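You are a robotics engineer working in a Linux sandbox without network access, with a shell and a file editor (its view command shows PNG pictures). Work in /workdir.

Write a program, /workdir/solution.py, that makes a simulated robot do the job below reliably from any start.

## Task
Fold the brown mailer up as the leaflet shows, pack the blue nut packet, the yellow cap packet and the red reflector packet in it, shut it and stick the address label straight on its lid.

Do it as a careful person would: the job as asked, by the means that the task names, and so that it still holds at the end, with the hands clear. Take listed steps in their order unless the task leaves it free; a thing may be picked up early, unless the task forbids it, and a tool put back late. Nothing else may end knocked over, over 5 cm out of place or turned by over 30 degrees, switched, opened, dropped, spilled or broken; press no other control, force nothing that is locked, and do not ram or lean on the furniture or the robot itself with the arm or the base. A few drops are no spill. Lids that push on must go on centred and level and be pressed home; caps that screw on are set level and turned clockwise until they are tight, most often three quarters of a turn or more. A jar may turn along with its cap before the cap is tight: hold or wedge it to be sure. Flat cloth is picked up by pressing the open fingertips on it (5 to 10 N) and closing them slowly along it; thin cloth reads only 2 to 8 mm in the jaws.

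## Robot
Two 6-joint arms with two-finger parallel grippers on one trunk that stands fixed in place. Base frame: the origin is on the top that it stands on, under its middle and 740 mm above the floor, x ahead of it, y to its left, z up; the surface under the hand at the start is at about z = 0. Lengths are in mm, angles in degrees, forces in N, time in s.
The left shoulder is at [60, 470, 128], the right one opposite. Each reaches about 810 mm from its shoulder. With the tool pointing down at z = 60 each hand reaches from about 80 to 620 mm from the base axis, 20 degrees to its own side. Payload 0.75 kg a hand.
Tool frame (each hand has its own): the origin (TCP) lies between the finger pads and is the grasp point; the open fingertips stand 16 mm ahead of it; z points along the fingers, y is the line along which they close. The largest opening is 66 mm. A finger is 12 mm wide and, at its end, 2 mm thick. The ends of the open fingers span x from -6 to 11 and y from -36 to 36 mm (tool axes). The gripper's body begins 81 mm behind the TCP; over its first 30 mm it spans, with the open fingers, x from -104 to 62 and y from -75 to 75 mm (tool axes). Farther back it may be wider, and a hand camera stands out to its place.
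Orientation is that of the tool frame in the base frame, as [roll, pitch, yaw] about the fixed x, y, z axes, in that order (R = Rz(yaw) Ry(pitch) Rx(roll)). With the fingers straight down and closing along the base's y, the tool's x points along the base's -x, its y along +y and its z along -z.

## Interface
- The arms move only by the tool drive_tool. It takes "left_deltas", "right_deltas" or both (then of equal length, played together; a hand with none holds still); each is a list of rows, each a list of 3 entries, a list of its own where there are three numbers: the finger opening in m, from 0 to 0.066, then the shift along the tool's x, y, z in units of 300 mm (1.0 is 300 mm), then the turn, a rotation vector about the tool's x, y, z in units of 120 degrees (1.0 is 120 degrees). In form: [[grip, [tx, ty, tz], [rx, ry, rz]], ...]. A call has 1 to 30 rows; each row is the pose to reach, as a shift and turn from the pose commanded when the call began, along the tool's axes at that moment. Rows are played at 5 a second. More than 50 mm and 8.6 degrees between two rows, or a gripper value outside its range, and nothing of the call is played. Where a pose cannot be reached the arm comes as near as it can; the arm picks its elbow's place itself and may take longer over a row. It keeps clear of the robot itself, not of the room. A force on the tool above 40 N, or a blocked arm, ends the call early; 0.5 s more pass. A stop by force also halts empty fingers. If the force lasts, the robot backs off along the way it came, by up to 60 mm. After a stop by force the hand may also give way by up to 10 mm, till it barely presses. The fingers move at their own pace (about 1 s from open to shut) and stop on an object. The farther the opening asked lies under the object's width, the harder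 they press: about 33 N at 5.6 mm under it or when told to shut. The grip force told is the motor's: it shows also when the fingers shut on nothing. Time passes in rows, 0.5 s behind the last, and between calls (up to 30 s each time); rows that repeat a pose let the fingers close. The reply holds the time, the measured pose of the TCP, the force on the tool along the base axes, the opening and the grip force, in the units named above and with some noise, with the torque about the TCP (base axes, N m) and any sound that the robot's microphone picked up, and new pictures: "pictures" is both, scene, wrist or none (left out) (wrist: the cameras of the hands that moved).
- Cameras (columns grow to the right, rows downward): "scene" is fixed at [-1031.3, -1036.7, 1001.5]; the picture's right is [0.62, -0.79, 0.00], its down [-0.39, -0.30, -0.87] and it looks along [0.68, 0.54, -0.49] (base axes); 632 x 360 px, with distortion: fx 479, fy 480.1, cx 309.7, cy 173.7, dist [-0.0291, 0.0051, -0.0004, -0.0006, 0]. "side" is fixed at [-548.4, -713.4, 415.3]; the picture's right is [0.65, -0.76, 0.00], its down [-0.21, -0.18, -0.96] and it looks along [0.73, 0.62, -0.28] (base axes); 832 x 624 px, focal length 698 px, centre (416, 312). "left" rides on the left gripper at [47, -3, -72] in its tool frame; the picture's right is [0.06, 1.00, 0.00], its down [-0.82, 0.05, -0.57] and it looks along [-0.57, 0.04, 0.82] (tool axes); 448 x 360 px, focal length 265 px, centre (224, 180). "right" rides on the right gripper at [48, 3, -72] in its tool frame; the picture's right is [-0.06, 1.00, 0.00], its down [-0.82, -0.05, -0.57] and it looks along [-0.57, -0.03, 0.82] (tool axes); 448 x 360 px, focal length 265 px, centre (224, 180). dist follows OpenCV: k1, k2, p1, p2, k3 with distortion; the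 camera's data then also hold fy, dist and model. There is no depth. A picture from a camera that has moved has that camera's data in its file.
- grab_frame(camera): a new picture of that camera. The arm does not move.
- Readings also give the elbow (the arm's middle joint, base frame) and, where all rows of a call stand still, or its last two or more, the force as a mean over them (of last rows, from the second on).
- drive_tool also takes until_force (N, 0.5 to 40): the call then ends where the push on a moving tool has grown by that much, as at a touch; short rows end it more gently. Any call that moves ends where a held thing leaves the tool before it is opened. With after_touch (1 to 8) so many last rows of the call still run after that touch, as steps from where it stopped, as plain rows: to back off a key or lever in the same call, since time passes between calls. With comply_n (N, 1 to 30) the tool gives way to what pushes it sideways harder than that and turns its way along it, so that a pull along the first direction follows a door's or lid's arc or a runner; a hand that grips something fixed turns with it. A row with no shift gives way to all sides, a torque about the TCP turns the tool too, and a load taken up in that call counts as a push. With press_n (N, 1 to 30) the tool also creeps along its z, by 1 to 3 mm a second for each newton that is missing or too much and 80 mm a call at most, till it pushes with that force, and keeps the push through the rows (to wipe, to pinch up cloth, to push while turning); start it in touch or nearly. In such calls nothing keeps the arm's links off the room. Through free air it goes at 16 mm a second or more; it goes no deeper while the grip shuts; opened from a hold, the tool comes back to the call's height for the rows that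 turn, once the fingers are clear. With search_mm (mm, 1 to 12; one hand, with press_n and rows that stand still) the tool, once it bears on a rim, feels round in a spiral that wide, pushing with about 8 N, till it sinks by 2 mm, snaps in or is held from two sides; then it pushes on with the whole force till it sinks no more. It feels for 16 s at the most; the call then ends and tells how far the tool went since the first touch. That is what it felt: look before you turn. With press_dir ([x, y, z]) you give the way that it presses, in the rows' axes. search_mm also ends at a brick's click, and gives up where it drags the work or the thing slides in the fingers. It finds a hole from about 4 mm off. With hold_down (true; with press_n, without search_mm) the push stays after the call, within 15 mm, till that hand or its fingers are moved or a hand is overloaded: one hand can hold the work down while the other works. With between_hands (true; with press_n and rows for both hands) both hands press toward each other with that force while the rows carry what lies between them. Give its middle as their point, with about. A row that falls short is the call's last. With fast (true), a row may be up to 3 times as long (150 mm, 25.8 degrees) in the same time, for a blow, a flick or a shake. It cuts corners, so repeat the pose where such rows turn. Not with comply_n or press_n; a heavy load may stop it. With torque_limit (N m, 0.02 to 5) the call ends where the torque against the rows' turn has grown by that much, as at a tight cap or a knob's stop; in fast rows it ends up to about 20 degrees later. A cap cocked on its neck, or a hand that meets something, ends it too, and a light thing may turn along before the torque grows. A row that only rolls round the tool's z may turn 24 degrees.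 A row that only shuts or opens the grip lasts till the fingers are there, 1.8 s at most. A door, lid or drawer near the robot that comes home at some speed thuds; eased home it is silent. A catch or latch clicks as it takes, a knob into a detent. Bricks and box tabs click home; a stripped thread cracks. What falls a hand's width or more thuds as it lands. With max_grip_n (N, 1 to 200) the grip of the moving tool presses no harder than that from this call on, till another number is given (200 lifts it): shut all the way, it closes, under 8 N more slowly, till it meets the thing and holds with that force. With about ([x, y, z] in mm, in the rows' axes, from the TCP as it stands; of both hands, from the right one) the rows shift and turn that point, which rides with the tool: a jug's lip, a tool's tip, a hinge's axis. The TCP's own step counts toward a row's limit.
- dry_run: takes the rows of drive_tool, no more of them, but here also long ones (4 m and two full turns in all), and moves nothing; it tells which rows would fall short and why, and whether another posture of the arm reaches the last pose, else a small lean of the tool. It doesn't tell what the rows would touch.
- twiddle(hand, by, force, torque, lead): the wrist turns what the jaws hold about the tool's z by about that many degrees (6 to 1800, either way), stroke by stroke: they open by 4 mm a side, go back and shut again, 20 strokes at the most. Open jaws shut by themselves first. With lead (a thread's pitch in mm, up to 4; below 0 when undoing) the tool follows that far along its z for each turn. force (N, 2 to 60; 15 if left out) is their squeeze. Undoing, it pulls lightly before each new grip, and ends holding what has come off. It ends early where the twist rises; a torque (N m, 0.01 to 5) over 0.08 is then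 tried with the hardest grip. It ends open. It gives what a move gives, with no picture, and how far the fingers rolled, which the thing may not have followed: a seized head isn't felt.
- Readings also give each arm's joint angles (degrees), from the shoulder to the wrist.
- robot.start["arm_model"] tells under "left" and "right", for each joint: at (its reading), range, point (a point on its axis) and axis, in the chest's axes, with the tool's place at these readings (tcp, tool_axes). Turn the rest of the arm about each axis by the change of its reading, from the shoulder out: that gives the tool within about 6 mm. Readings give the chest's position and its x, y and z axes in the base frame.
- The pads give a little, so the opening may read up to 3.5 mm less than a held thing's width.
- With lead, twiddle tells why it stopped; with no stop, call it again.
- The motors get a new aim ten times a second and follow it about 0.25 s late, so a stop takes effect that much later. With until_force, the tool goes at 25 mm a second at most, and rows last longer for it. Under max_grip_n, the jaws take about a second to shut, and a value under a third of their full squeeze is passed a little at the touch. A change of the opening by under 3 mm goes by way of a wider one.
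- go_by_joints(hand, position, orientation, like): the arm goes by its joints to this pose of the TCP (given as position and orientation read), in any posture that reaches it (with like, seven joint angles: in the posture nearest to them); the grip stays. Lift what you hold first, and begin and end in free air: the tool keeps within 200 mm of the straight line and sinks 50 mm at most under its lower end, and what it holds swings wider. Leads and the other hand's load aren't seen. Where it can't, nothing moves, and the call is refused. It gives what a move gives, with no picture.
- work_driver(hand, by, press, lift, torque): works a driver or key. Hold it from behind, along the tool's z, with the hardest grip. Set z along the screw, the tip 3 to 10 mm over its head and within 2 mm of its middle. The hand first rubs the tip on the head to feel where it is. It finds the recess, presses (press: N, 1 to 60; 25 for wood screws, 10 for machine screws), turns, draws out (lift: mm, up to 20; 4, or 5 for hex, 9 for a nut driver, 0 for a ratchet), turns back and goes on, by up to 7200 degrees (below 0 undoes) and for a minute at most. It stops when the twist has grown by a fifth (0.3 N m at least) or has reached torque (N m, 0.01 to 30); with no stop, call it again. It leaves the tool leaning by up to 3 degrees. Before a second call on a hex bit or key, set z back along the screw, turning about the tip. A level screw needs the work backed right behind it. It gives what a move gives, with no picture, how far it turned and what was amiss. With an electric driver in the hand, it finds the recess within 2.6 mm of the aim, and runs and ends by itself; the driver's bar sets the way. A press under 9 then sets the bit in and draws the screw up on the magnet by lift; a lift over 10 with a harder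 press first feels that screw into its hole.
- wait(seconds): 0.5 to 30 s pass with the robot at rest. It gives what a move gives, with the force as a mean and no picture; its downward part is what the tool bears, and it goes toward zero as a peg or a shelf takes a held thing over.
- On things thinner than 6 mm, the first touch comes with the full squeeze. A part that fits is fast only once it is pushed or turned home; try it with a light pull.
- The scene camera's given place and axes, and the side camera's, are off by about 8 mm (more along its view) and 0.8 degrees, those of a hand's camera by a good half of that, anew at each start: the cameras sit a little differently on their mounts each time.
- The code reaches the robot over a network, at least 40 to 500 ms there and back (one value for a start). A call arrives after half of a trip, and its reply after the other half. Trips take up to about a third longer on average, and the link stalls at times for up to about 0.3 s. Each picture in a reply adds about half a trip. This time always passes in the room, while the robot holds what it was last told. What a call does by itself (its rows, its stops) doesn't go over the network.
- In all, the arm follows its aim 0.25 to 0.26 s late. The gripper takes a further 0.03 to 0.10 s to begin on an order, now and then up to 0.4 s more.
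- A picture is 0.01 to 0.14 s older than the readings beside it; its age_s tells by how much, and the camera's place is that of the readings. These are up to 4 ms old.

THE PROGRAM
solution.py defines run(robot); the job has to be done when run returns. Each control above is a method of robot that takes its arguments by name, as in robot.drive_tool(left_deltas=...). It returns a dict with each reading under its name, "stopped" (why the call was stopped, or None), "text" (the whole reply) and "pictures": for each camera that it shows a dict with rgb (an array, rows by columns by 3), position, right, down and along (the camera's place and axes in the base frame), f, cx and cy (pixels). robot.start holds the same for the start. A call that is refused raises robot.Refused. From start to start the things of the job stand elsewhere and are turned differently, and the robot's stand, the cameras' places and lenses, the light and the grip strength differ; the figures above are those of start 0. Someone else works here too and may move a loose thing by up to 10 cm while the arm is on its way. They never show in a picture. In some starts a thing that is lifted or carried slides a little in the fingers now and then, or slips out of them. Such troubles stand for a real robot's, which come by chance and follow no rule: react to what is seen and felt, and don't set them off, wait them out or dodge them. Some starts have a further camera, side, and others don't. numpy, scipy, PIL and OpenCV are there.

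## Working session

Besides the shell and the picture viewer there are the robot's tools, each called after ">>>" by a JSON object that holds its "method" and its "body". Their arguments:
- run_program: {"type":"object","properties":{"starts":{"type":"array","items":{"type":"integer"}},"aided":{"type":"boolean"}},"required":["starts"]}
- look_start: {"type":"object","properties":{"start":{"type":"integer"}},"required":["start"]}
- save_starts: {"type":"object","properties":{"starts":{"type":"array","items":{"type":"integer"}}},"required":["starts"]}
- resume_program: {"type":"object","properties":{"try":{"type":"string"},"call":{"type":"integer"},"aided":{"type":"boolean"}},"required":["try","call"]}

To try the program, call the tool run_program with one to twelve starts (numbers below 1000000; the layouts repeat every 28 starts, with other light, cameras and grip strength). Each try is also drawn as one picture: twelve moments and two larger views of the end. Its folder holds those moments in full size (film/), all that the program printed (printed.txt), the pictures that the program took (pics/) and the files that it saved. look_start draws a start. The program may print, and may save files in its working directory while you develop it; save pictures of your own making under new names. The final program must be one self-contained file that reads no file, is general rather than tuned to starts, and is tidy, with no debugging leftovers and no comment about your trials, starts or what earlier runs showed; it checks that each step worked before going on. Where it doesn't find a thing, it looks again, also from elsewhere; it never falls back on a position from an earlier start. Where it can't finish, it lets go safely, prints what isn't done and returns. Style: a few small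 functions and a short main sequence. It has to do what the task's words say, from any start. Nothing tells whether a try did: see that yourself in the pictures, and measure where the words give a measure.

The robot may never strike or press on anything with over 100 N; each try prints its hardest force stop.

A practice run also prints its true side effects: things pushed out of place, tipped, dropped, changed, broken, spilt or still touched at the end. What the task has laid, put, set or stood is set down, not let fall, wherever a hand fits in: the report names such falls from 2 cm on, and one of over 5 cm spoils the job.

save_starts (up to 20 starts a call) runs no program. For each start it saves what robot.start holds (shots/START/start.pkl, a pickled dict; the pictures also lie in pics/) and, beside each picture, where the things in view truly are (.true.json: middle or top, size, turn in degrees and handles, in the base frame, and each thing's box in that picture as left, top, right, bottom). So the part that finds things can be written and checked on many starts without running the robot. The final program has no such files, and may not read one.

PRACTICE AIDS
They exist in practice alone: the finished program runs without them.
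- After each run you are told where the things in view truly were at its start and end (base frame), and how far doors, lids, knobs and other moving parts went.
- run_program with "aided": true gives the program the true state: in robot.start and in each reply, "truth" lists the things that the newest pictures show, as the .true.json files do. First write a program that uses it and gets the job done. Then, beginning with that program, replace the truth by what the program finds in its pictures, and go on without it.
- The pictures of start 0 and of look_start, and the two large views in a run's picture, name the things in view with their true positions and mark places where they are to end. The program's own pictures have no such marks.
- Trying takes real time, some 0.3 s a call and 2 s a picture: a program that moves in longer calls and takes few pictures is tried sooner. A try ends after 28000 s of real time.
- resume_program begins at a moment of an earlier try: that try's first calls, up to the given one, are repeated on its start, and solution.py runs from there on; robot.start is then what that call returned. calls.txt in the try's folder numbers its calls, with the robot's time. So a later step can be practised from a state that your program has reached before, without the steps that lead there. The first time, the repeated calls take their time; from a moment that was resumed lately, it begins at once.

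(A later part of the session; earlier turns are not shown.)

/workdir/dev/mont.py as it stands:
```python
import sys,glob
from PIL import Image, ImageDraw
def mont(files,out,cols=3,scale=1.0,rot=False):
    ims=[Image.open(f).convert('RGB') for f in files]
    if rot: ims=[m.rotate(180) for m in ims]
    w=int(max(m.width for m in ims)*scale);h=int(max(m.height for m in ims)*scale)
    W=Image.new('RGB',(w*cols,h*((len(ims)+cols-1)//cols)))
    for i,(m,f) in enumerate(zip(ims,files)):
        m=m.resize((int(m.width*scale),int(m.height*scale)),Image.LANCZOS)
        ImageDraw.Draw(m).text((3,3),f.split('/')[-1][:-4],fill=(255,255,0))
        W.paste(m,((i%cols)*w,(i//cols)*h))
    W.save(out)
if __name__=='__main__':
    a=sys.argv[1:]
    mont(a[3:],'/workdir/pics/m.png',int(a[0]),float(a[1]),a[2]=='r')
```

View /workdir/pics/m.png

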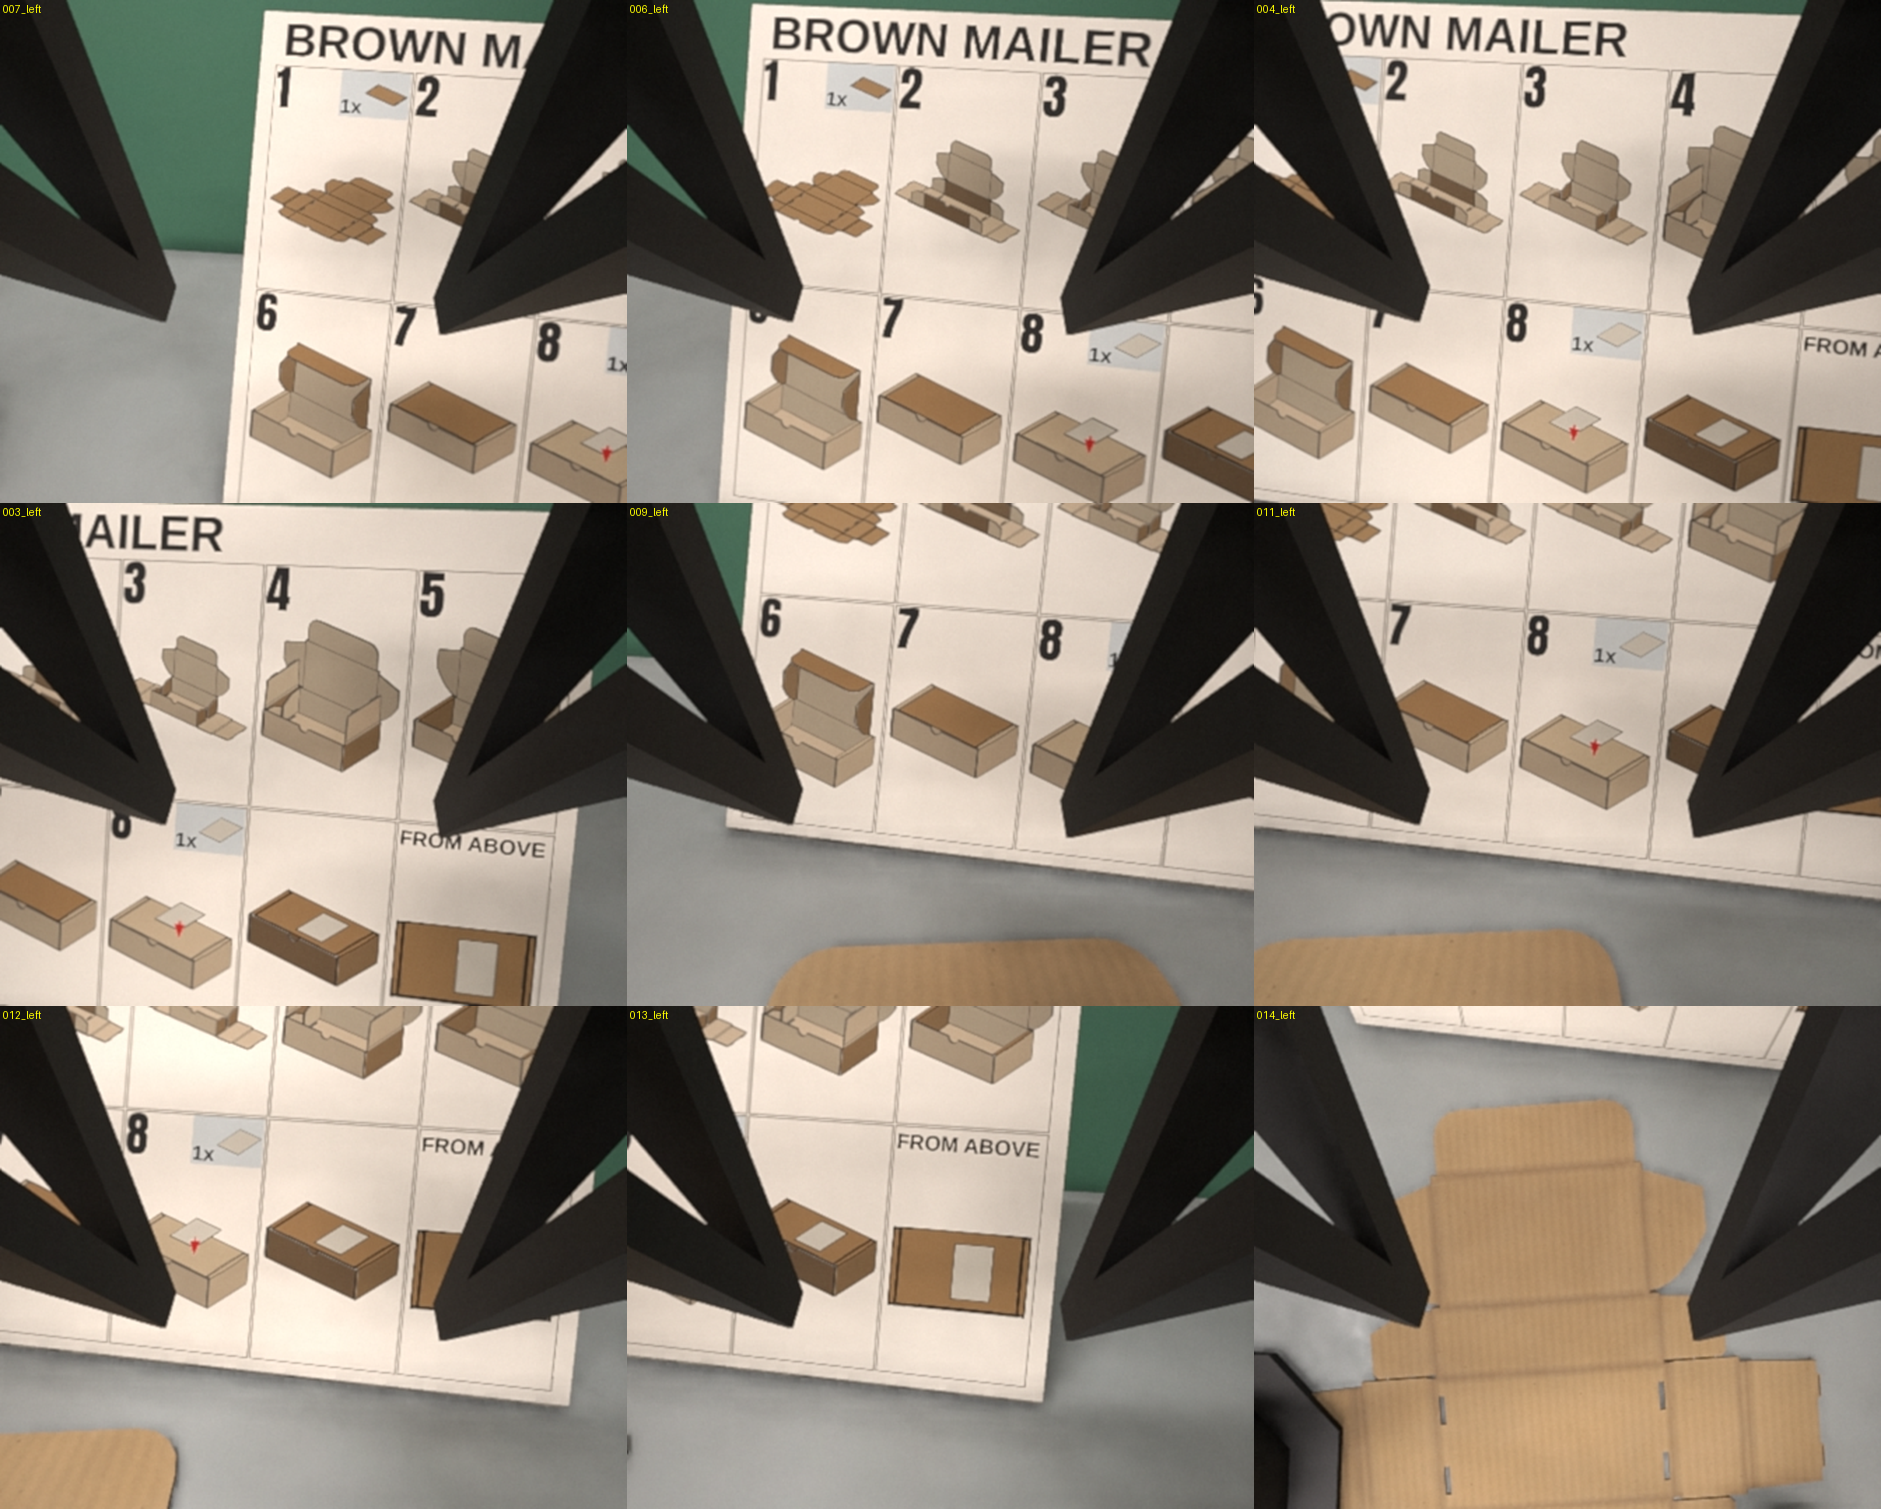

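```bash
cd /workdir; P=runs/003_start0/pics; python3 dev/mont.py 2 2 r $P/014_left.png $P/016_left.png $P/017_left.png $P/018_left.png
```

```text
(no output)
```

View /workdir/pics/m.png

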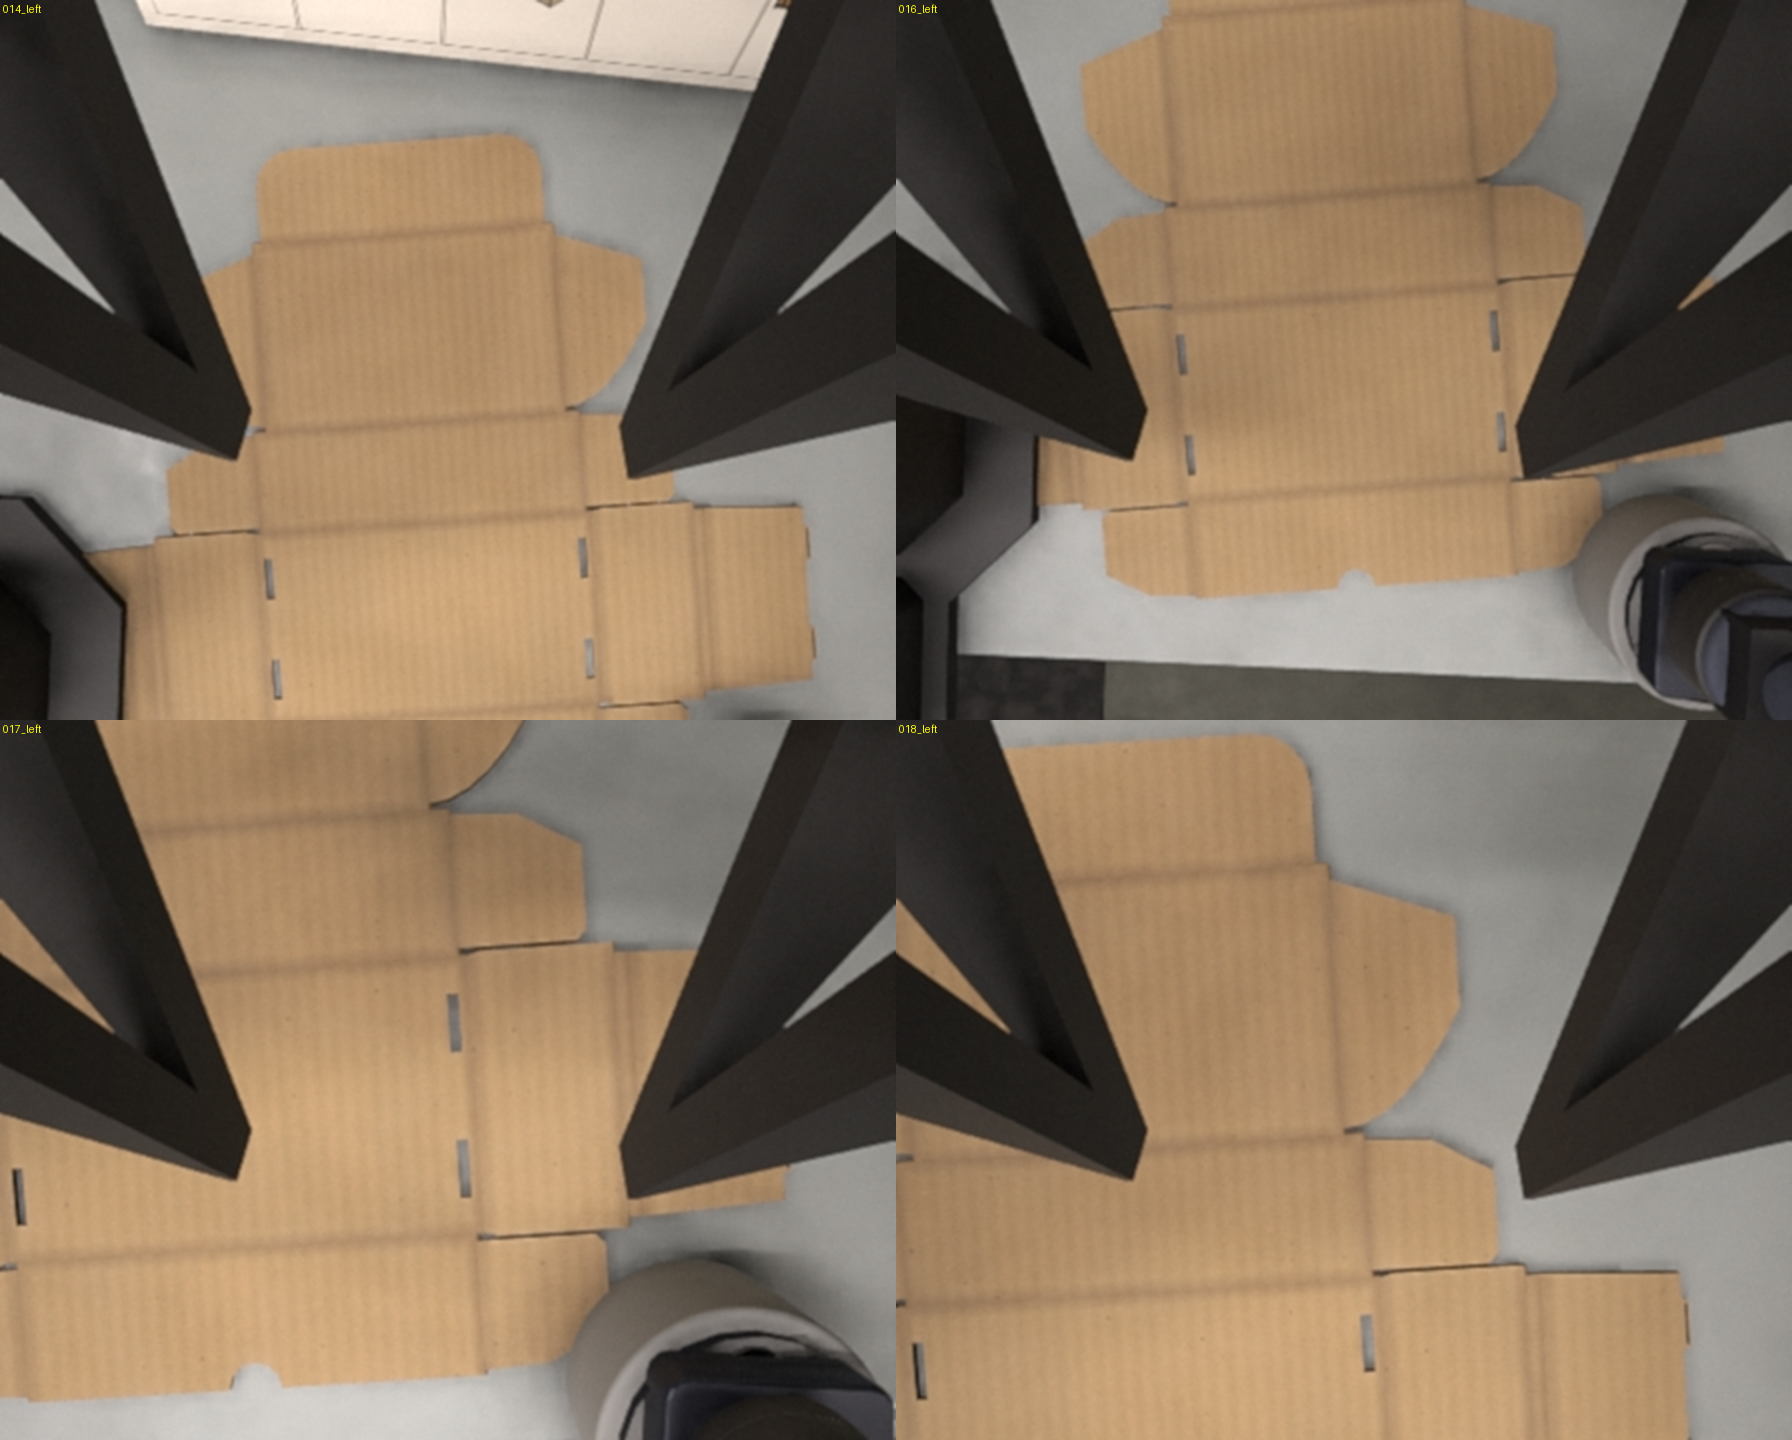

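```bash
cd /workdir; cat > dev/rect.py <<'E'
import numpy as np,cv2,json
from scipy.spatial.transform import Rotation as Rot
P='runs/003_start0/pics/'
K=np.array([[264.7,0,224],[0,264.7,180],[0,0,1.]])
def uv(p,off): return [447.5-((p[0]-off[0]+.5)/2-.5)-.5+0.5, 359.5-((p[1]-off[1]+.5)/2-.5)-.5+0.5]
picks={'014':((0,0),[((553,224),(225,-87)),((254,242),(225,87)),((566,408),(115.5,-87)),((265,430),(115.5,87)),((587,509),(56.5,-98)),((259,531),(56.5,98)),((694,503),(56.5,-157)),((601,705),(-56.5,-98))]),
'016':((896,0),[((1477,181),(115.5,-87)),((1177,204),(115.5,87)),((1499,282),(56.5,-98)),((1172,306),(56.5,98)),((1513,479),(-56.5,-98)),((1187,505),(-56.5,98)),((1163,17),(225,87))]),
'017':((0,720),[((430,805),(115.5,-87)),((461,951),(56.5,-98)),((479,1237),(-56.5,-98)),((613,942),(56.5,-157)),((629,1226),(-56.5,-157)),((17,1267),(-56.5,98))]),
'018':((896,720),[((1328,864),(225,-87)),((1345,1131),(115.5,-87)),((1374,1273),(56.5,-98)),((1524,1265),(56.5,-157)),((912,1157),(115.5,87)),((905,1303),(56.5,98))])}
out=[]
for n,(off,pp) in picks.items():
    im=cv2.imread(P+n+'_left.png'); c=json.load(open(P+n+'_left.json'))
    I=np.array([uv(a,off) for a,b in pp]); O=np.array([[*b,3] for a,b in pp],float)
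    ok,rv,tv=cv2.solvePnP(O,I,K,None,flags=cv2.SOLVEPNP_ITERATIVE)
    pr=cv2.projectPoints(O,rv,tv,K,None)[0][:,0]; print(n,np.abs(pr-I).max())
    R=cv2.Rodrigues(rv)[0]; C=-R.T@tv[:,0]
    a=np.radians(7); M=np.array([[np.cos(a),-np.sin(a),0],[np.sin(a),np.cos(a),0],[0,0,1]])
    Cw=M@C+[102,191,0]; Rw=M@R.T; Rn=np.array([c['right'],c['down'],c['along']]).T
    print(' cam true-read',(Cw-c['position']).round(1),np.degrees(Rot.from_matrix(Rw@Rn.T).as_rotvec()).round(2))
    s=3
    X,Y=np.meshgrid(290-np.arange(420*s)/s,10-np.arange(250*s)/s,indexing='ij')
    q=(np.stack([X,Y,X*0+3],-1)@R.T+tv[:,0])@K.T
    r=cv2.remap(im,(q[...,0]/q[...,2]-.5+.5).astype('f4'),(q[...,1]/q[...,2]).astype('f4'),cv2.INTER_CUBIC)
    out.append(r)
good=lambda r:(r.max(2)>70)
A=np.where(good(out[3])[...,None],out[3],out[0]);B=np.where(good(out[2])[...,None],out[2],out[1])
W=np.hstack([A,B])
for k in (0,750):
  for x in range(-120,290,20):
    cv2.line(W,(k,(290-x)*3),(k+749,(290-x)*3),(255,0,0),1) if x%20==0 else 0
    cv2.putText(W,str(x),(k,(290-x)*3-2),0,.45,(0,0,255),1)
  for y in range(0,-240,-20):
    cv2.line(W,(k+(10-y)*3,0),(k+(10-y)*3,1259),(255,0,0),1); cv2.putText(W,str(-y),(k+(10-y)*3+2,12),0,.45,(0,0,255),1)
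W=cv2.addWeighted(W,.5,np.hstack([A,B]),.5,0)
cv2.imwrite('pics/m.png',W)
E
python3 dev/rect.py
```

```text
014 1.6741930866021448
 cam true-read [-0.5 -4.  -1.4] [-0.92  0.66  0.07]
016 2.2841093620372703
 cam true-read [ 1.9  2.4 -1.4] [-1.93  1.37 -0.09]
017 2.853714726015454
 cam true-read [10.5 -5.6 -4.1] [-0.2   3.17 -0.05]
018 2.1845312234206062
 cam true-read [ 5.4  1.6 -0.7] [-2.01  2.11  0.34]
```

View /workdir/pics/m.png

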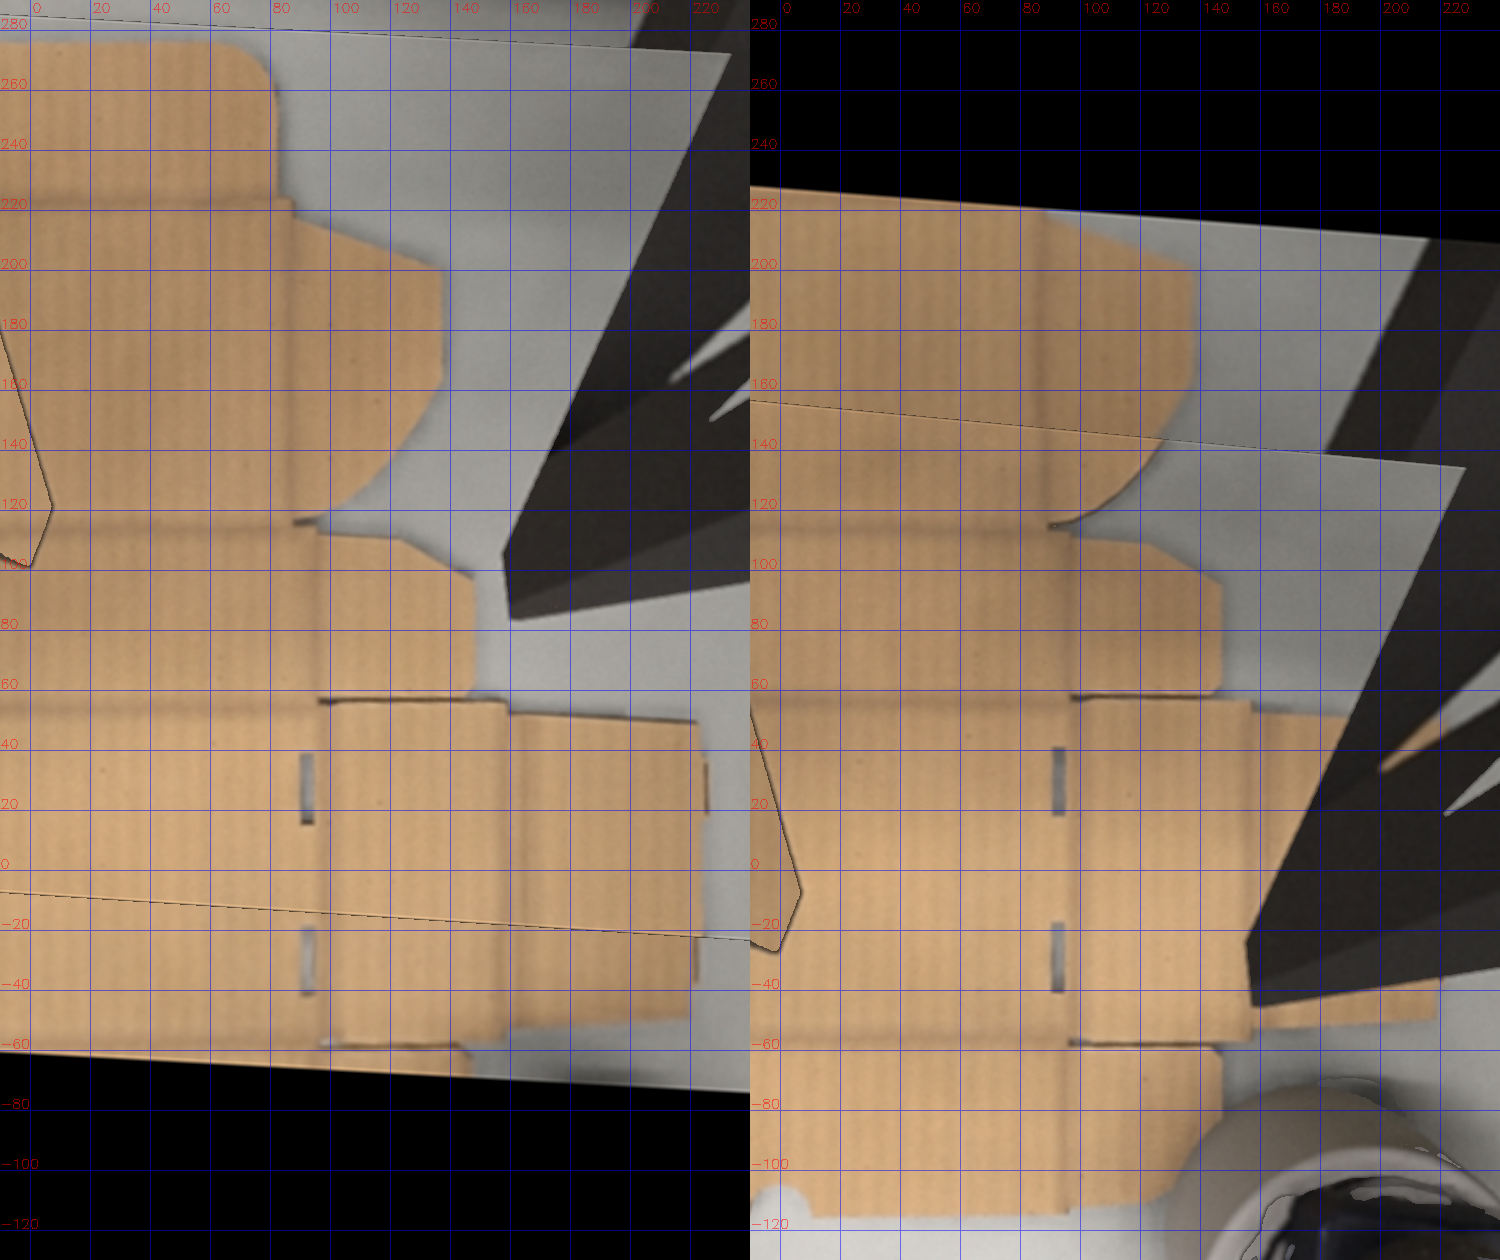

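```bash
cd /workdir; cat > dev/kin0.py <<'E'
import numpy as np
from scipy.spatial.transform import Rotation as Rot
def Rx(a): c,s=np.cos(a),np.sin(a); return np.array([[1,0,0],[0,c,-s],[0,s,c]])
def Ry(a): c,s=np.cos(a),np.sin(a); return np.array([[c,0,s],[0,1,0],[-s,0,c]])
def Rz(a): c,s=np.cos(a),np.sin(a); return np.array([[c,-s,0],[s,c,0],[0,0,1]])
def model_fk(m,q):
    R=np.eye(3);t=np.zeros(3)
    for a,p,ax,qq in zip(m['at'],m['point'],m['axis'],q):
        if not np.any(ax): continue
        ax=np.array(ax)/np.linalg.norm(ax);r=Rot.from_rotvec(ax*np.radians(qq-a)).as_matrix()
        t=t+R@(p-r@np.array(p)); R=R@r
    return R@m['tcp']+t,R@np.array(m['tool_axes']).T
if __name__=='__main__':
    import pickle
    np.set_printoptions(precision=3,suppress=True)
    for s in (0,1,2):
      st=pickle.load(open(f'shots/{s}/start.pkl','rb'))
      for h in ('left','right'):
        m=st['arm_model'][h]
        for q in ([0,0,0,0,0,0,0],[0,0,0,90,0,0,0],[0,0,0,90,0,90,0]):
            p,R=model_fk(m,q); print(s,h,q,p,R.ravel())
E
python3 dev/kin0.py
```

```text
0 left [0, 0, 0, 0, 0, 0, 0] [119.511 470.06  799.764] [ 1.     0.001 -0.001 -0.001  1.    -0.     0.001  0.     1.   ]
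0 left [0, 0, 0, 90, 0, 0, 0] [619.301 470.088 300.026] [ 0.001  0.     1.    -0.001  1.    -0.    -1.    -0.001  0.001]
0 left [0, 0, 0, 90, 0, 90, 0] [419.596 470.093 100.274] [-1.    -0.001  0.001 -0.001  1.    -0.    -0.001  0.    -1.   ]
0 right [0, 0, 0, 0, 0, 0, 0] [ 119.573 -469.949  799.767] [ 1.    -0.001 -0.001  0.001  1.    -0.     0.001 -0.     1.   ]
0 right [0, 0, 0, 90, 0, 0, 0] [ 619.247 -469.964  300.071] [ 0.001  0.     1.     0.001  1.    -0.    -1.     0.001  0.001]
0 right [0, 0, 0, 90, 0, 90, 0] [ 419.589 -469.963  100.287] [-1.     0.001  0.001  0.001  1.    -0.    -0.001 -0.    -1.   ]
1 left [0, 0, 0, 0, 0, 0, 0] [119.451 469.958 799.738] [ 1.     0.001 -0.001 -0.001  1.     0.     0.001 -0.     1.   ]
1 left [0, 0, 0, 90, 0, 0, 0] [619.263 469.975 300.161] [ 0.001 -0.     1.    -0.001  1.     0.    -1.    -0.001  0.001]
1 left [0, 0, 0, 90, 0, 90, 0] [419.659 469.961 100.316] [-1.    -0.001  0.001 -0.001  1.     0.    -0.001 -0.    -1.   ]
1 right [0, 0, 0, 0, 0, 0, 0] [ 119.548 -470.003  799.829] [ 1.    -0.001 -0.001  0.001  1.     0.     0.001  0.     1.   ]
1 right [0, 0, 0, 90, 0, 0, 0] [ 619.28  -470.     300.048] [ 0.001  0.     1.     0.001  1.     0.    -1.     0.001  0.001]
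1 right [0, 0, 0, 90, 0, 90, 0] [ 419.582 -469.99   100.288] [-1.     0.001  0.001  0.001  1.     0.    -0.001  0.    -1.   ]
2 left [0, 0, 0, 0, 0, 0, 0] [119.517 469.891 799.683] [ 1.     0.001 -0.001 -0.001  1.    -0.     0.001  0.     1.   ]
2 left [0, 0, 0, 90, 0, 0, 0] [619.241 469.878 300.043] [ 0.001  0.     1.    -0.001  1.    -0.    -1.    -0.001  0.001]
2 left [0, 0, 0, 90, 0, 90, 0] [419.541 469.903 100.288] [-1.    -0.001  0.001 -0.001  1.    -0.    -0.001 -0.    -1.   ]
2 right [0, 0, 0, 0, 0, 0, 0] [ 119.526 -470.026  799.765] [ 1.    -0.001 -0.001  0.001  1.     0.     0.001 -0.     1.   ]
2 right [0, 0, 0, 90, 0, 0, 0] [ 619.266 -469.993  300.102] [ 0.001 -0.     1.     0.001  1.     0.    -1.     0.001  0.001]
2 right [0, 0, 0, 90, 0, 90, 0] [ 419.593 -470.004  100.338] [-1.     0.001  0.001  0.001  1.     0.    -0.001  0.    -1.   ]
```

```bash
cd /workdir; cat > dev/geo.py <<'E'
import cv2
import numpy as np
from scipy.optimize import least_squares
from scipy.spatial.transform import Rotation

# ---------------------------------------------------------------- geometry (mm, degrees)

AXES = {'x': (1., 0., 0.), 'y': (0., 1., 0.), 'z': (0., 0., 1.)}


def unit(v):
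    v = np.asarray(v, float)
    return v / np.linalg.norm(v)


def turn(axis, degrees, about=(0, 0, 0)):
    """The 4x4 transform that turns about an axis through a point."""
    T = np.eye(4)
    T[:3, :3] = cv2.Rodrigues(unit(AXES[axis] if isinstance(axis, str) else axis) * np.radians(degrees))[0]
    T[:3, 3] = about - T[:3, :3] @ about
    return T


def shift(x, y, z):
    T = np.eye(4)
    T[:3, 3] = x, y, z
    return T


def twist(v):
    """The transform of three shifts and a rotation vector."""
    T = shift(*v[:3])
    T[:3, :3] = cv2.Rodrigues(np.radians(v[3:6]))[0]
    return T


def untwist(T):
    return np.r_[T[:3, 3], np.degrees(Rotation.from_matrix(T[:3, :3]).as_rotvec())]


def inv(T):
    return np.linalg.inv(T)


def apply(T, points):
    return np.asarray(points, float) @ T[:3, :3].T + T[:3, 3]


def planar(x, y, yaw):
    return shift(x, y, 0) @ turn('z', yaw)


def blend(A, B, share):
    T = A @ twist(np.r_[0, 0, 0, untwist(inv(A) @ B)[3:] * share])
    T[:3, 3] = A[:3, 3] + (B[:3, 3] - A[:3, 3]) * share
    return T


# ---------------------------------------------------------------- the arms

SHOULDER = {'left': (60, 470, 127.9), 'right': (60, -470, 127.9)}
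UPPER_ARM, ELBOW_OFFSET, FOREARM, HAND = 300., 59.55, 300., 199.75
JOINT_LOW = np.array([-175, -104, 2, -175, -105, -175])
JOINT_HIGH = np.array([175, 70, 178, 175, 126, 175])


def links(side, q):
    """The frames of the six joints and, last, of the tool."""
    steps = (shift(*SHOULDER[side]) @ turn('z', q[0]), turn('y', q[1]),
             shift(ELBOW_OFFSET, 0, UPPER_ARM) @ turn('y', q[2]), turn('z', q[3]),
             shift(0, 0, FOREARM) @ turn('y', q[4]), turn('z', q[5]), shift(0, 0, HAND))
    frames = [steps[0]]
    for step in steps[1:]:
        frames.append(frames[-1] @ step)
    return frames


def forward(side, q):
    return links(side, q)[-1]


def joints_for(side, T, near=None):
    """The joint angles that put the tool at T, or None where it is out of reach."""
    w = T[:3, 3] - HAND * T[:3, 2] - SHOULDER[side]
    upper, dist = np.hypot(UPPER_ARM, ELBOW_OFFSET), np.linalg.norm(w)
    cos = (dist ** 2 - upper ** 2 - FOREARM ** 2) / (2 * upper * FOREARM)
    if abs(cos) >= 1:
        return None
    bend, slant = np.arccos(cos), np.arctan2(ELBOW_OFFSET, UPPER_ARM)
    lean = np.arctan2(np.hypot(w[0], w[1]), w[2]) - np.arctan2(FOREARM * np.sin(bend), upper + FOREARM * cos)
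    q = np.degrees([np.arctan2(w[1], w[0]), lean - slant, bend + slant])
    M = (turn('z', q[0]) @ turn('y', q[1] + q[2]))[:3, :3].T @ T[:3, :3]
    a, b, c = np.degrees([np.arctan2(M[1, 2], M[0, 2]), np.arccos(np.clip(M[2, 2], -1, 1)),
                          np.arctan2(M[2, 1], -M[2, 0])])
    options = [np.r_[q, a, b, c], np.r_[q, a % 360 - 180, -b, c % 360 - 180]]
    q = options[0] if near is None else min(options, key=lambda o: np.abs(o - near).sum())
    return q if np.all(q > JOINT_LOW) and np.all(q < JOINT_HIGH) else None


def read_joints(reply, side):
    q = np.delete(reply[side + '_joint angles'], 2)
    return q * (-1, 1, 1, -1, 1, -1) if side == 'left' else q


def read_pose(reply, side):
    T = shift(*reply[side + '_position'])
    T[:3, :3] = Rotation.from_euler('xyz', reply[side + '_orientation'], degrees=True).as_matrix()
    return T


def camera_pose(picture):
    T = shift(*picture['position'])
    T[:3, :3] = Rotation.from_matrix(np.array([picture['right'], picture['down'], picture['along']]).T).as_matrix()
    return T


def project(picture, points):
    """Pixels of points given in the camera's frame."""
    return points[..., :2] / np.maximum(points[..., 2:], 1.) * picture['f'] + (picture['cx'] - .5, picture['cy'] - .5)


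def rays(picture, pixels):
    xy = (np.asarray(pixels, float) - (picture['cx'] - .5, picture['cy'] - .5)) / picture['f']
    return np.concatenate([xy, np.ones_like(xy[..., :1])], -1)

E
cat > dev/t.py <<'E'
import sys; sys.path.insert(0,'dev')
from geo import *
import pickle
np.set_printoptions(precision=2,suppress=True,linewidth=150)
L=pickle.load(open('runs/003_start0/log.pkl','rb'))
D=np.diag([-1.,1,-1,1])
cmds=[shift(*p)@turn('y',-25)@D for p in [(380,60,190)]+[(x,y,z) for y,z,x in [(0,220,400),(80,220,400),(160,220,400),(240,220,400),(320,220,400),(320,120,350),(240,120,350),(160,120,350),(80,120,350),(0,120,350)]]]+[shift(*p)@turn('y',35)@D for p in [(250,190,230),(120,190,230),(120,100,130),(250,120,130)]]
prev=read_joints(L[0],'left')
for r,c in zip(L[1:],cmds):
    q=read_joints(r,'left');T=read_pose(r,'left');qc=joints_for('left',c)
    print(np.abs(joints_for('left',T)-q).max().round(2),'dq',qc-prev,'err',q-qc); prev=qc
for s in range(4):
  st=pickle.load(open(f'shots/{s}/start.pkl','rb'))
  for h in ('left','right'): print(h,untwist(inv(read_pose(st,h))@camera_pose(st['pictures'][h])),st['pictures'][h]['f'],st['pictures'][h]['cx'],st['pictures'][h].keys())
print([t['name'] for t in L[0]['truth']][:3])
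E
python3 dev/t.py
```

```text
0.14 dq [  3.58 -15.48  35.92  22.16 -33.36   0.24] err [-0.18  1.18 -0.72 -0.56  0.96  0.16]
0.34 dq [ -1.34  21.09 -42.31  -0.23  20.19   6.71] err [-0.04  0.69 -1.9  -0.24  1.27  0.35]
0.09 dq [  4.7  -22.5   38.79  -0.88 -16.84  -1.66] err [ 0.06  1.49 -1.09 -0.16  0.71 -0.09]
0.12 dq [  6.27 -13.53  19.62  -0.97  -7.91   3.85] err [-0.1   0.82 -0.31 -0.19  0.32 -0.34]
0.08 dq [  8.51 -11.    13.72  -2.11  -5.34   7.65] err [ 0.08  0.51 -0.13 -0.38  0.26  0.02]
0.08 dq [11.58 -8.86  9.51 -4.03 -3.8  12.08] err [ 0.41  0.18  0.26 -0.65  0.16  0.34]
0.08 dq [ -5.71  -2.41  22.33   6.65 -17.47 -13.8 ] err [ 0.02  0.29  0.03 -0.8   0.03  0.14]
0.06 dq [-12.09   9.95 -10.38   3.82   4.59 -13.43] err [ 0.11 -0.96  1.11 -0.72 -0.76  0.28]
0.11 dq [ -8.24  11.08 -13.81   0.95   5.64  -7.14] err [ 0.25 -1.34  1.52 -0.47 -0.69  0.41]
0.12 dq [ -5.76  12.16 -17.6   -0.44   7.22  -3.01] err [ 0.2  -1.    1.22 -0.13 -0.81  0.32]
0.07 dq [ -4.17  14.54 -23.83  -0.99  10.13   0.14] err [ 0.38 -1.04  1.34 -0.13 -0.64  0.18]
0.07 dq [ 23.78 -23.03  18.17 -48.66  39.22  25.07] err [ 0.29  0.49 -0.13  0.13 -0.46  0.31]
0.05 dq [-15.46 -15.85  19.77  -5.03 -10.55 -12.41] err [0.66 0.14 0.   0.26 0.09 0.82]
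0.05 dq [ -6.68  19.15  -4.8   -1.59 -15.64   1.7 ] err [ 0.04 -1.31  1.3   0.25 -0.17 -0.08]
0.04 dq [ 15.77   9.91 -15.29   5.47  11.86  10.52] err [ 0.27 -1.02  0.99 -0.32 -0.43  0.1 ]
left [ 47.39  -2.34 -71.81 -28.08 -26.39  83.53] 264.7 224.0 dict_keys(['position', 'right', 'down', 'along', 'f', 'cx', 'cy', 'age_s', 'rgb'])
right [ 47.82   3.12 -72.04 -26.86 -28.5   90.11] 264.7 224.0 dict_keys(['position', 'right', 'down', 'along', 'f', 'cx', 'cy', 'age_s', 'rgb'])
left [ 47.56  -2.91 -71.56 -28.04 -26.46  83.58] 264.7 224.0 dict_keys(['position', 'right', 'down', 'along', 'f', 'cx', 'cy', 'age_s', 'rgb'])
right [ 47.42   2.76 -72.03 -26.8  -28.55  90.12] 264.7 224.0 dict_keys(['position', 'right', 'down', 'along', 'f', 'cx', 'cy', 'age_s', 'rgb'])
left [ 48.02  -2.96 -71.93 -28.05 -26.46  83.56] 264.7 224.0 dict_keys(['position', 'right', 'down', 'along', 'f', 'cx', 'cy', 'age_s', 'rgb'])
right [ 47.99   2.49 -72.5  -26.9  -28.51  90.12] 264.7 224.0 dict_keys(['position', 'right', 'down', 'along', 'f', 'cx', 'cy', 'age_s', 'rgb'])
left [ 47.69  -2.64 -71.52 -28.04 -26.44  83.66] 264.7 224.0 dict_keys(['position', 'right', 'down', 'along', 'f', 'cx', 'cy', 'age_s', 'rgb'])
right [ 47.83   2.45 -72.51 -26.89 -28.52  90.2 ] 264.7 224.0 dict_keys(['position', 'right', 'down', 'along', 'f', 'cx', 'cy', 'age_s', 'rgb'])
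['brown mailer', 'blue nut packet', 'brown mailer inside']
```

```bash
cd /workdir; cat > dev/box.py <<'E'

# ---------------------------------------------------------------- the mailer
# Its frame lies on the table under the middle of the base; x runs to the lid, y to the left.

CARD = 3.


def mirrored(half):
    return half + [(x, -y) for x, y in reversed(half)]


def build_panels():
    """name: (parent, a point of its crease, the crease's axis, outline on the flat blank)."""
    ear = [(58.5, 94.7), (58.5, 143), (62, 147), (97, 147), (110.5, 123), (112.5, 94.7)]
    notch = [(-115.5, 10), (-111, 9), (-107, 5.5), (-105.5, 0.1)]
    panels = {
        'base': (None, None, None, mirrored([(-56.5, 98), (56.5, 98)])),
        'front': ('base', (-56.5, 0), (0, 1, 0), mirrored(notch[::-1] + [(-115.5, 94.7), (-56.5, 94.7)])),
        'back': ('base', (56.5, 0), (0, -1, 0), mirrored([(56.5, 94.7), (115.5, 94.7)])),
        'lid': ('back', (115.5, 0), (0, -1, 0), mirrored([(115.5, 87), (225, 87)])),
        'tuck': ('lid', (225, 0), (0, -1, 0), mirrored([(225, 83), (257, 83), (267, 80.3), (274.3, 73), (277, 63)]))}
    for s, sign in (('left', 1), ('right', -1)):
        for name, parent, crease, outline in (
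                ('front ear', 'front', 94.7, [(-x, y) for x, y in ear[::-1]]),
                ('back ear', 'back', 94.7, ear),
                ('wing', 'lid', 87, [(116.5, 87), (120, 103), (130, 116), (145, 128), (165, 137), (200, 137), (218, 87)]),
                ('outer', 'base', 98, [(-56.5, 98), (-56.5, 157), (56.5, 157), (56.5, 98)]),
                ('top', s + ' outer', 157, [(-53, 157), (-53, 163.7), (53, 163.7), (53, 157)]),
                ('inner', s + ' top', 163.7, [(-53, 163.7), (-49.5, 221), (49.5, 221), (53, 163.7)])):
            panels[s + ' ' + name] = (parent, (0, sign * crease), (sign, 0, 0), [(x, sign * y) for x, y in outline[::sign]])
    return panels


PANELS = build_panels()


def panel_frames(angles):
    """For each panel, the transform from the flat blank to its folded place."""
    frames = {'base': np.eye(4)}
    for name, (parent, point, axis, _) in PANELS.items():
        if parent:
            frames[name] = frames[parent] @ turn(axis, angles.get(name, 0), np.r_[point, CARD / 2])
    return frames

E
cat > dev/flat.py <<'E'

def blank_mask(scale, pad=0):
    mask = np.zeros((int(500 * scale), int(460 * scale)), np.uint8)
    for *_, outline in PANELS.values():
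        cv2.fillPoly(mask, [np.round((np.array(outline)[:, ::-1] + (230, 170)) * scale * 16).astype(np.int32)], 1, shift=4)
    return mask


def blank_edge():
    """Points along the flat blank's rim, with their outward normals."""
    mask, points, normals = blank_mask(2), [], []
    for *_, outline in PANELS.values():
        for a, b in zip(np.array(outline, float), np.roll(outline, -1, 0)):
            length = np.linalg.norm(b - a)
            n = np.array([a[1] - b[1], b[0] - a[0]]) / length
            for t in np.arange(2, length - 1.5, 3.):
                p = a + (b - a) * t / length
                if not any(mask[tuple(np.round((p + n * d + (170, 230)) * 2).astype(int))] for d in (2, 4, 6)):
                    points.append(np.r_[p, CARD])
                    normals.append(np.r_[n, 0])
    return np.array(points), np.array(normals)


def warmth(rgb):
    f = cv2.GaussianBlur(rgb.astype(np.float32), (0, 0), .7) + 4
    return np.log(f[..., 0] / f[..., 2]), f.mean(2)


def sample(image, pixels):
    shape = pixels.shape[:-1]
    p = pixels.reshape(-1, shape[-1], 2).astype(np.float32)
    return cv2.remap(image, p[..., 0], p[..., 1], cv2.INTER_LINEAR, borderMode=cv2.BORDER_CONSTANT, borderValue=np.nan).reshape(shape)

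RIM = blank_edge()

def fit_flat(picture, T, reaches=(25, 12, 6, 3, 3)):
    """T: blank in camera."""
    warm, light = warmth(picture['rgb'])
    dark = np.nanpercentile(light, 80) * .4
    P0, N = RIM
    for reach in reaches:
        eye = inv(T)[:3, 3]
        P = P0.copy(); P[((eye - P) * N).sum(1) > 0, 2] = 0
        u = project(picture, apply(T, P)); n = project(picture, apply(T, P + np.cross(N, (0, 0, 1)))) - u
        n = np.c_[-n[:, 1], n[:, 0]]; n /= np.linalg.norm(n, axis=1)[:, None]
        n *= np.sign(((project(picture, apply(T, P + N)) - u) * n).sum(1))[:, None]
        d = np.arange(-reach - 3, reach + 3.1, .5)
        px = u[:, None] + n[:, None] * d[:, None]
        w, l = sample(warm, px), sample(light, px)
        g = (w[:, :-12] - w[:, 12:]); g1 = (w[:, 4:-8] - w[:, 8:-4])
        ok = (g > .25) & (l[:, 12:] > dark) & (l[:, :-12] > dark)
        score = np.where(ok, g1, 0); score = np.nan_to_num(score)
        k = score.argmax(1); good = (score.max(1) > .1) & (k > 0) & (k < score.shape[1] - 1) & (apply(T, P)[:, 2] > 20)
        i = np.flatnonzero(good); k = k[i]
        if len(i) < 20: return None
        a, b, c = score[i, k - 1], score[i, k], score[i, k + 1]
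        off = d[6:-6][k] + .25 * (a - c) / np.minimum(a - 2 * b + c, -1e-6)
        target = u[i] + n[i] * off[:, None]
        f = lambda v: ((project(picture, apply(twist(v) @ T, P[i])) - target) * n[i]).sum(1)
        s = least_squares(f, np.zeros(6), loss='cauchy', f_scale=max(reach / 6, .5))
        T = twist(s.x) @ T
    res = f(s.x * 0)
    J = s.jac
    return T, dict(n=int((np.abs(res) < 1).sum()), rms=np.median(np.abs(res)), P=P[i], target=target, nrm=n[i], res=res, cov=np.linalg.inv(J.T @ J))
E
cat > dev/bot0.py <<'E'
import pickle
DOWN = np.diag([-1., 1., -1., 1.])
np.set_printoptions(precision=1, suppress=True, linewidth=170)
class Bot:
    def __init__(s, robot):
        s.r = robot; s.last = robot.start; s.log = [dict(robot.start)]
        s.cmd = {h: s.pose(h) for h in ('left', 'right')}
        s.grip = {h: min(66, s.last[h + '_finger_gap']) for h in ('left', 'right')}
    def pose(s, h): return read_pose(s.last, h)
    def rows(s, h, path, step=40, deg=8):
        T0 = s.cmd[h]; g0 = s.grip[h]; out = []
        for T, g in path:
            T = T0 if T is None else T; g = g0 if g is None else g
            v = untwist(inv(T0) @ T)
            n = int(max(1, np.ceil(np.linalg.norm(v[:3]) / step), np.ceil(np.linalg.norm(v[3:]) / deg)))
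            out += [(blend(T0, T, i / n), g) for i in range(1, n + 1)]
            T0, g0 = T, g
        return out
    def play(s, rows, pictures='none', **kw):
        n = max(len(v) for v in rows.values())
        for k in range(0, n, 30):
            args = {}
            for h, v in rows.items():
                v = (v + [v[-1]] * n)[k:min(n, k + 30)]
                ds = [(g, untwist(inv(s.cmd[h]) @ T)) for T, g in v]
                args[h + '_deltas'] = [[g / 1000, (d[:3] / 300).tolist(), (d[3:] / 120).tolist()] for g, d in ds]
                s.cmd[h], s.grip[h] = v[-1]
            s.take(s.r.drive_tool(pictures=pictures if k + 30 >= n else 'none', **args, **kw))
            if s.last['stopped']:
                print('STOP', s.last['stopped']); break
        return s.last
    def take(s, r):
        s.last = r; s.log.append(dict(r, cmd=dict(s.cmd))); return r
    def go(s, h, T=None, g=None, step=40, deg=8, **kw):
        return s.play({h: s.rows(h, [(T, g)], step, deg)}, **kw)
    def save(s): pickle.dump(s.log, open('log.pkl', 'wb'))
E
cat > dev/e2.py <<'E'
MOUNT = twist(np.array([47.7, 0, -72, -27.5, -27.5, 87]))
def views(h, rng, n, c):
    out = []; q0 = None
    while len(out) < n:
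        aim = np.r_[c[0] + rng.uniform(0, 150), c[1] + rng.uniform(-110, 60 if h == 'left' else -20), 0]
        R = turn('z', rng.uniform(-110, 110)) @ turn('x', rng.uniform(-35, 35)) @ turn('y', rng.uniform(-10, 50)) @ DOWN
        look = (R @ MOUNT)[:3, 2]
        if look[2] > -.65: continue
        T = shift(*(aim - look * rng.uniform(220, 330))) @ R @ MOUNT @ inv(MOUNT) 
        T[:3, 3] -= R[:3, :3] @ MOUNT[:3, 3]
        q = joints_for(h, T)
        if q is None or q[4] < 25 or abs(q[3]) > 90 or abs(q[5]) > 150 or q[2] < 22: continue
        pts = apply(T, [(x, y, z) for x in (-104, 62) for y in (-75, 75) for z in (-81, -150)] + [(0, 0, 16), (0, 0, -200)])
        if pts[:, 2].min() < 120 or pts[:, 0].max() > 390 + .4 * pts[:, 2].min() - 30 or (np.hypot(pts[:, 0] + 40, pts[:, 1]) < 130).any() or pts[:,0].min()<20 or (np.hypot(pts[:, 0] - 60, pts[:, 1] - 470) < 150).any(): continue
        out.append((T, q))
    res = [out.pop(0)]
    while out:
        out.sort(key=lambda o: np.abs(o[1] - res[-1][1]).max()); res.append(out.pop(0))
    return res
def jgo(b, h, q, **kw):
    q0 = joints_for(h, b.cmd[h]); n = int(np.abs(q - q0).max() / 4) + 1
    return b.play({h: b.rows(h, [(forward(h, q0 + (q - q0) * i / n), None) for i in range(1, n + 1)], 45, 8.3) }, **kw)
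def run(robot):
    b = Bot(robot); rng = np.random.default_rng(1)
    c = [t for t in robot.start['truth'] if t['name'] == 'brown mailer'][0]['centre']
    park = {'left': shift(300, 470, 330) @ DOWN, 'right': shift(300, -470, 300) @ DOWN}
    b.go('right', park['right'])
    for h in ('left', 'right'):
        for k, (T, q) in enumerate(views(h, rng, 24, c)):
            jgo(b, h, q)
            if k < 3:
                e0 = read_joints(b.last, h) - q
                b.take(robot.wait(seconds=2)); print(e0, read_joints(b.last, h) - q)
            b.go(h, pictures='wrist')
        b.go(h, g=0); b.go(h, pictures='wrist'); b.go(h, g=33); b.go(h, pictures='wrist'); b.go(h, g=66)
        jgo(b, h, joints_for(h, park[h]))
    b.save()
E
cat dev/geo.py dev/bot0.py dev/e2.py > solution.py; python3 -c "
from solution import *
rng=np.random.default_rng(1)
for h in ('left','right'):
  for T,q in views(h,rng,24,[102,191])[::4]: print(q,T[:3,3])
"
```

```text
[-24.  -12.1 128.9 -44.5  83.4 -10.5] [204.2 253.6 161.6]
[-67.9   9.7  89.3  -4.6 101.8 -11.5] [171.4 154.1 180.4]
[-76.3 -10.8 121.   11.8  79.7 -31.2] [158.4 236.  137.3]
[-61.9  18.7  86.9 -30.6 105.3 -42. ] [136.6 118.3 167. ]
[-51.7 -25.5 136.3 -50.1  48.4 -78.8] [153.1 167.4 181.1]
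[ -67.3    0.4   95.6  -14.    68.4 -138.8] [178.4  70.2 209. ]
[65.9 32.4 57.6 22.2 90.  15.6] [199.6  27.4 164.3]
[ 63.7  31.3  56.2  11.2  95.7 -20.5] [244.5  -9.1 170.5]
[78.1 42.5 42.9 20.1 91.2 59.6] [107.8  88.4 145.8]
[ 70.2  37.8  48.1  27.3  82.4 101.4] [167.9  96.  176.9]
[ 67.1  33.1  54.5  29.9  64.7 142.2] [212.5 122.7 206. ]
[68.9 28.9 70.9 31.5 64.1 83.7] [171.8  79.5 145.1]
```

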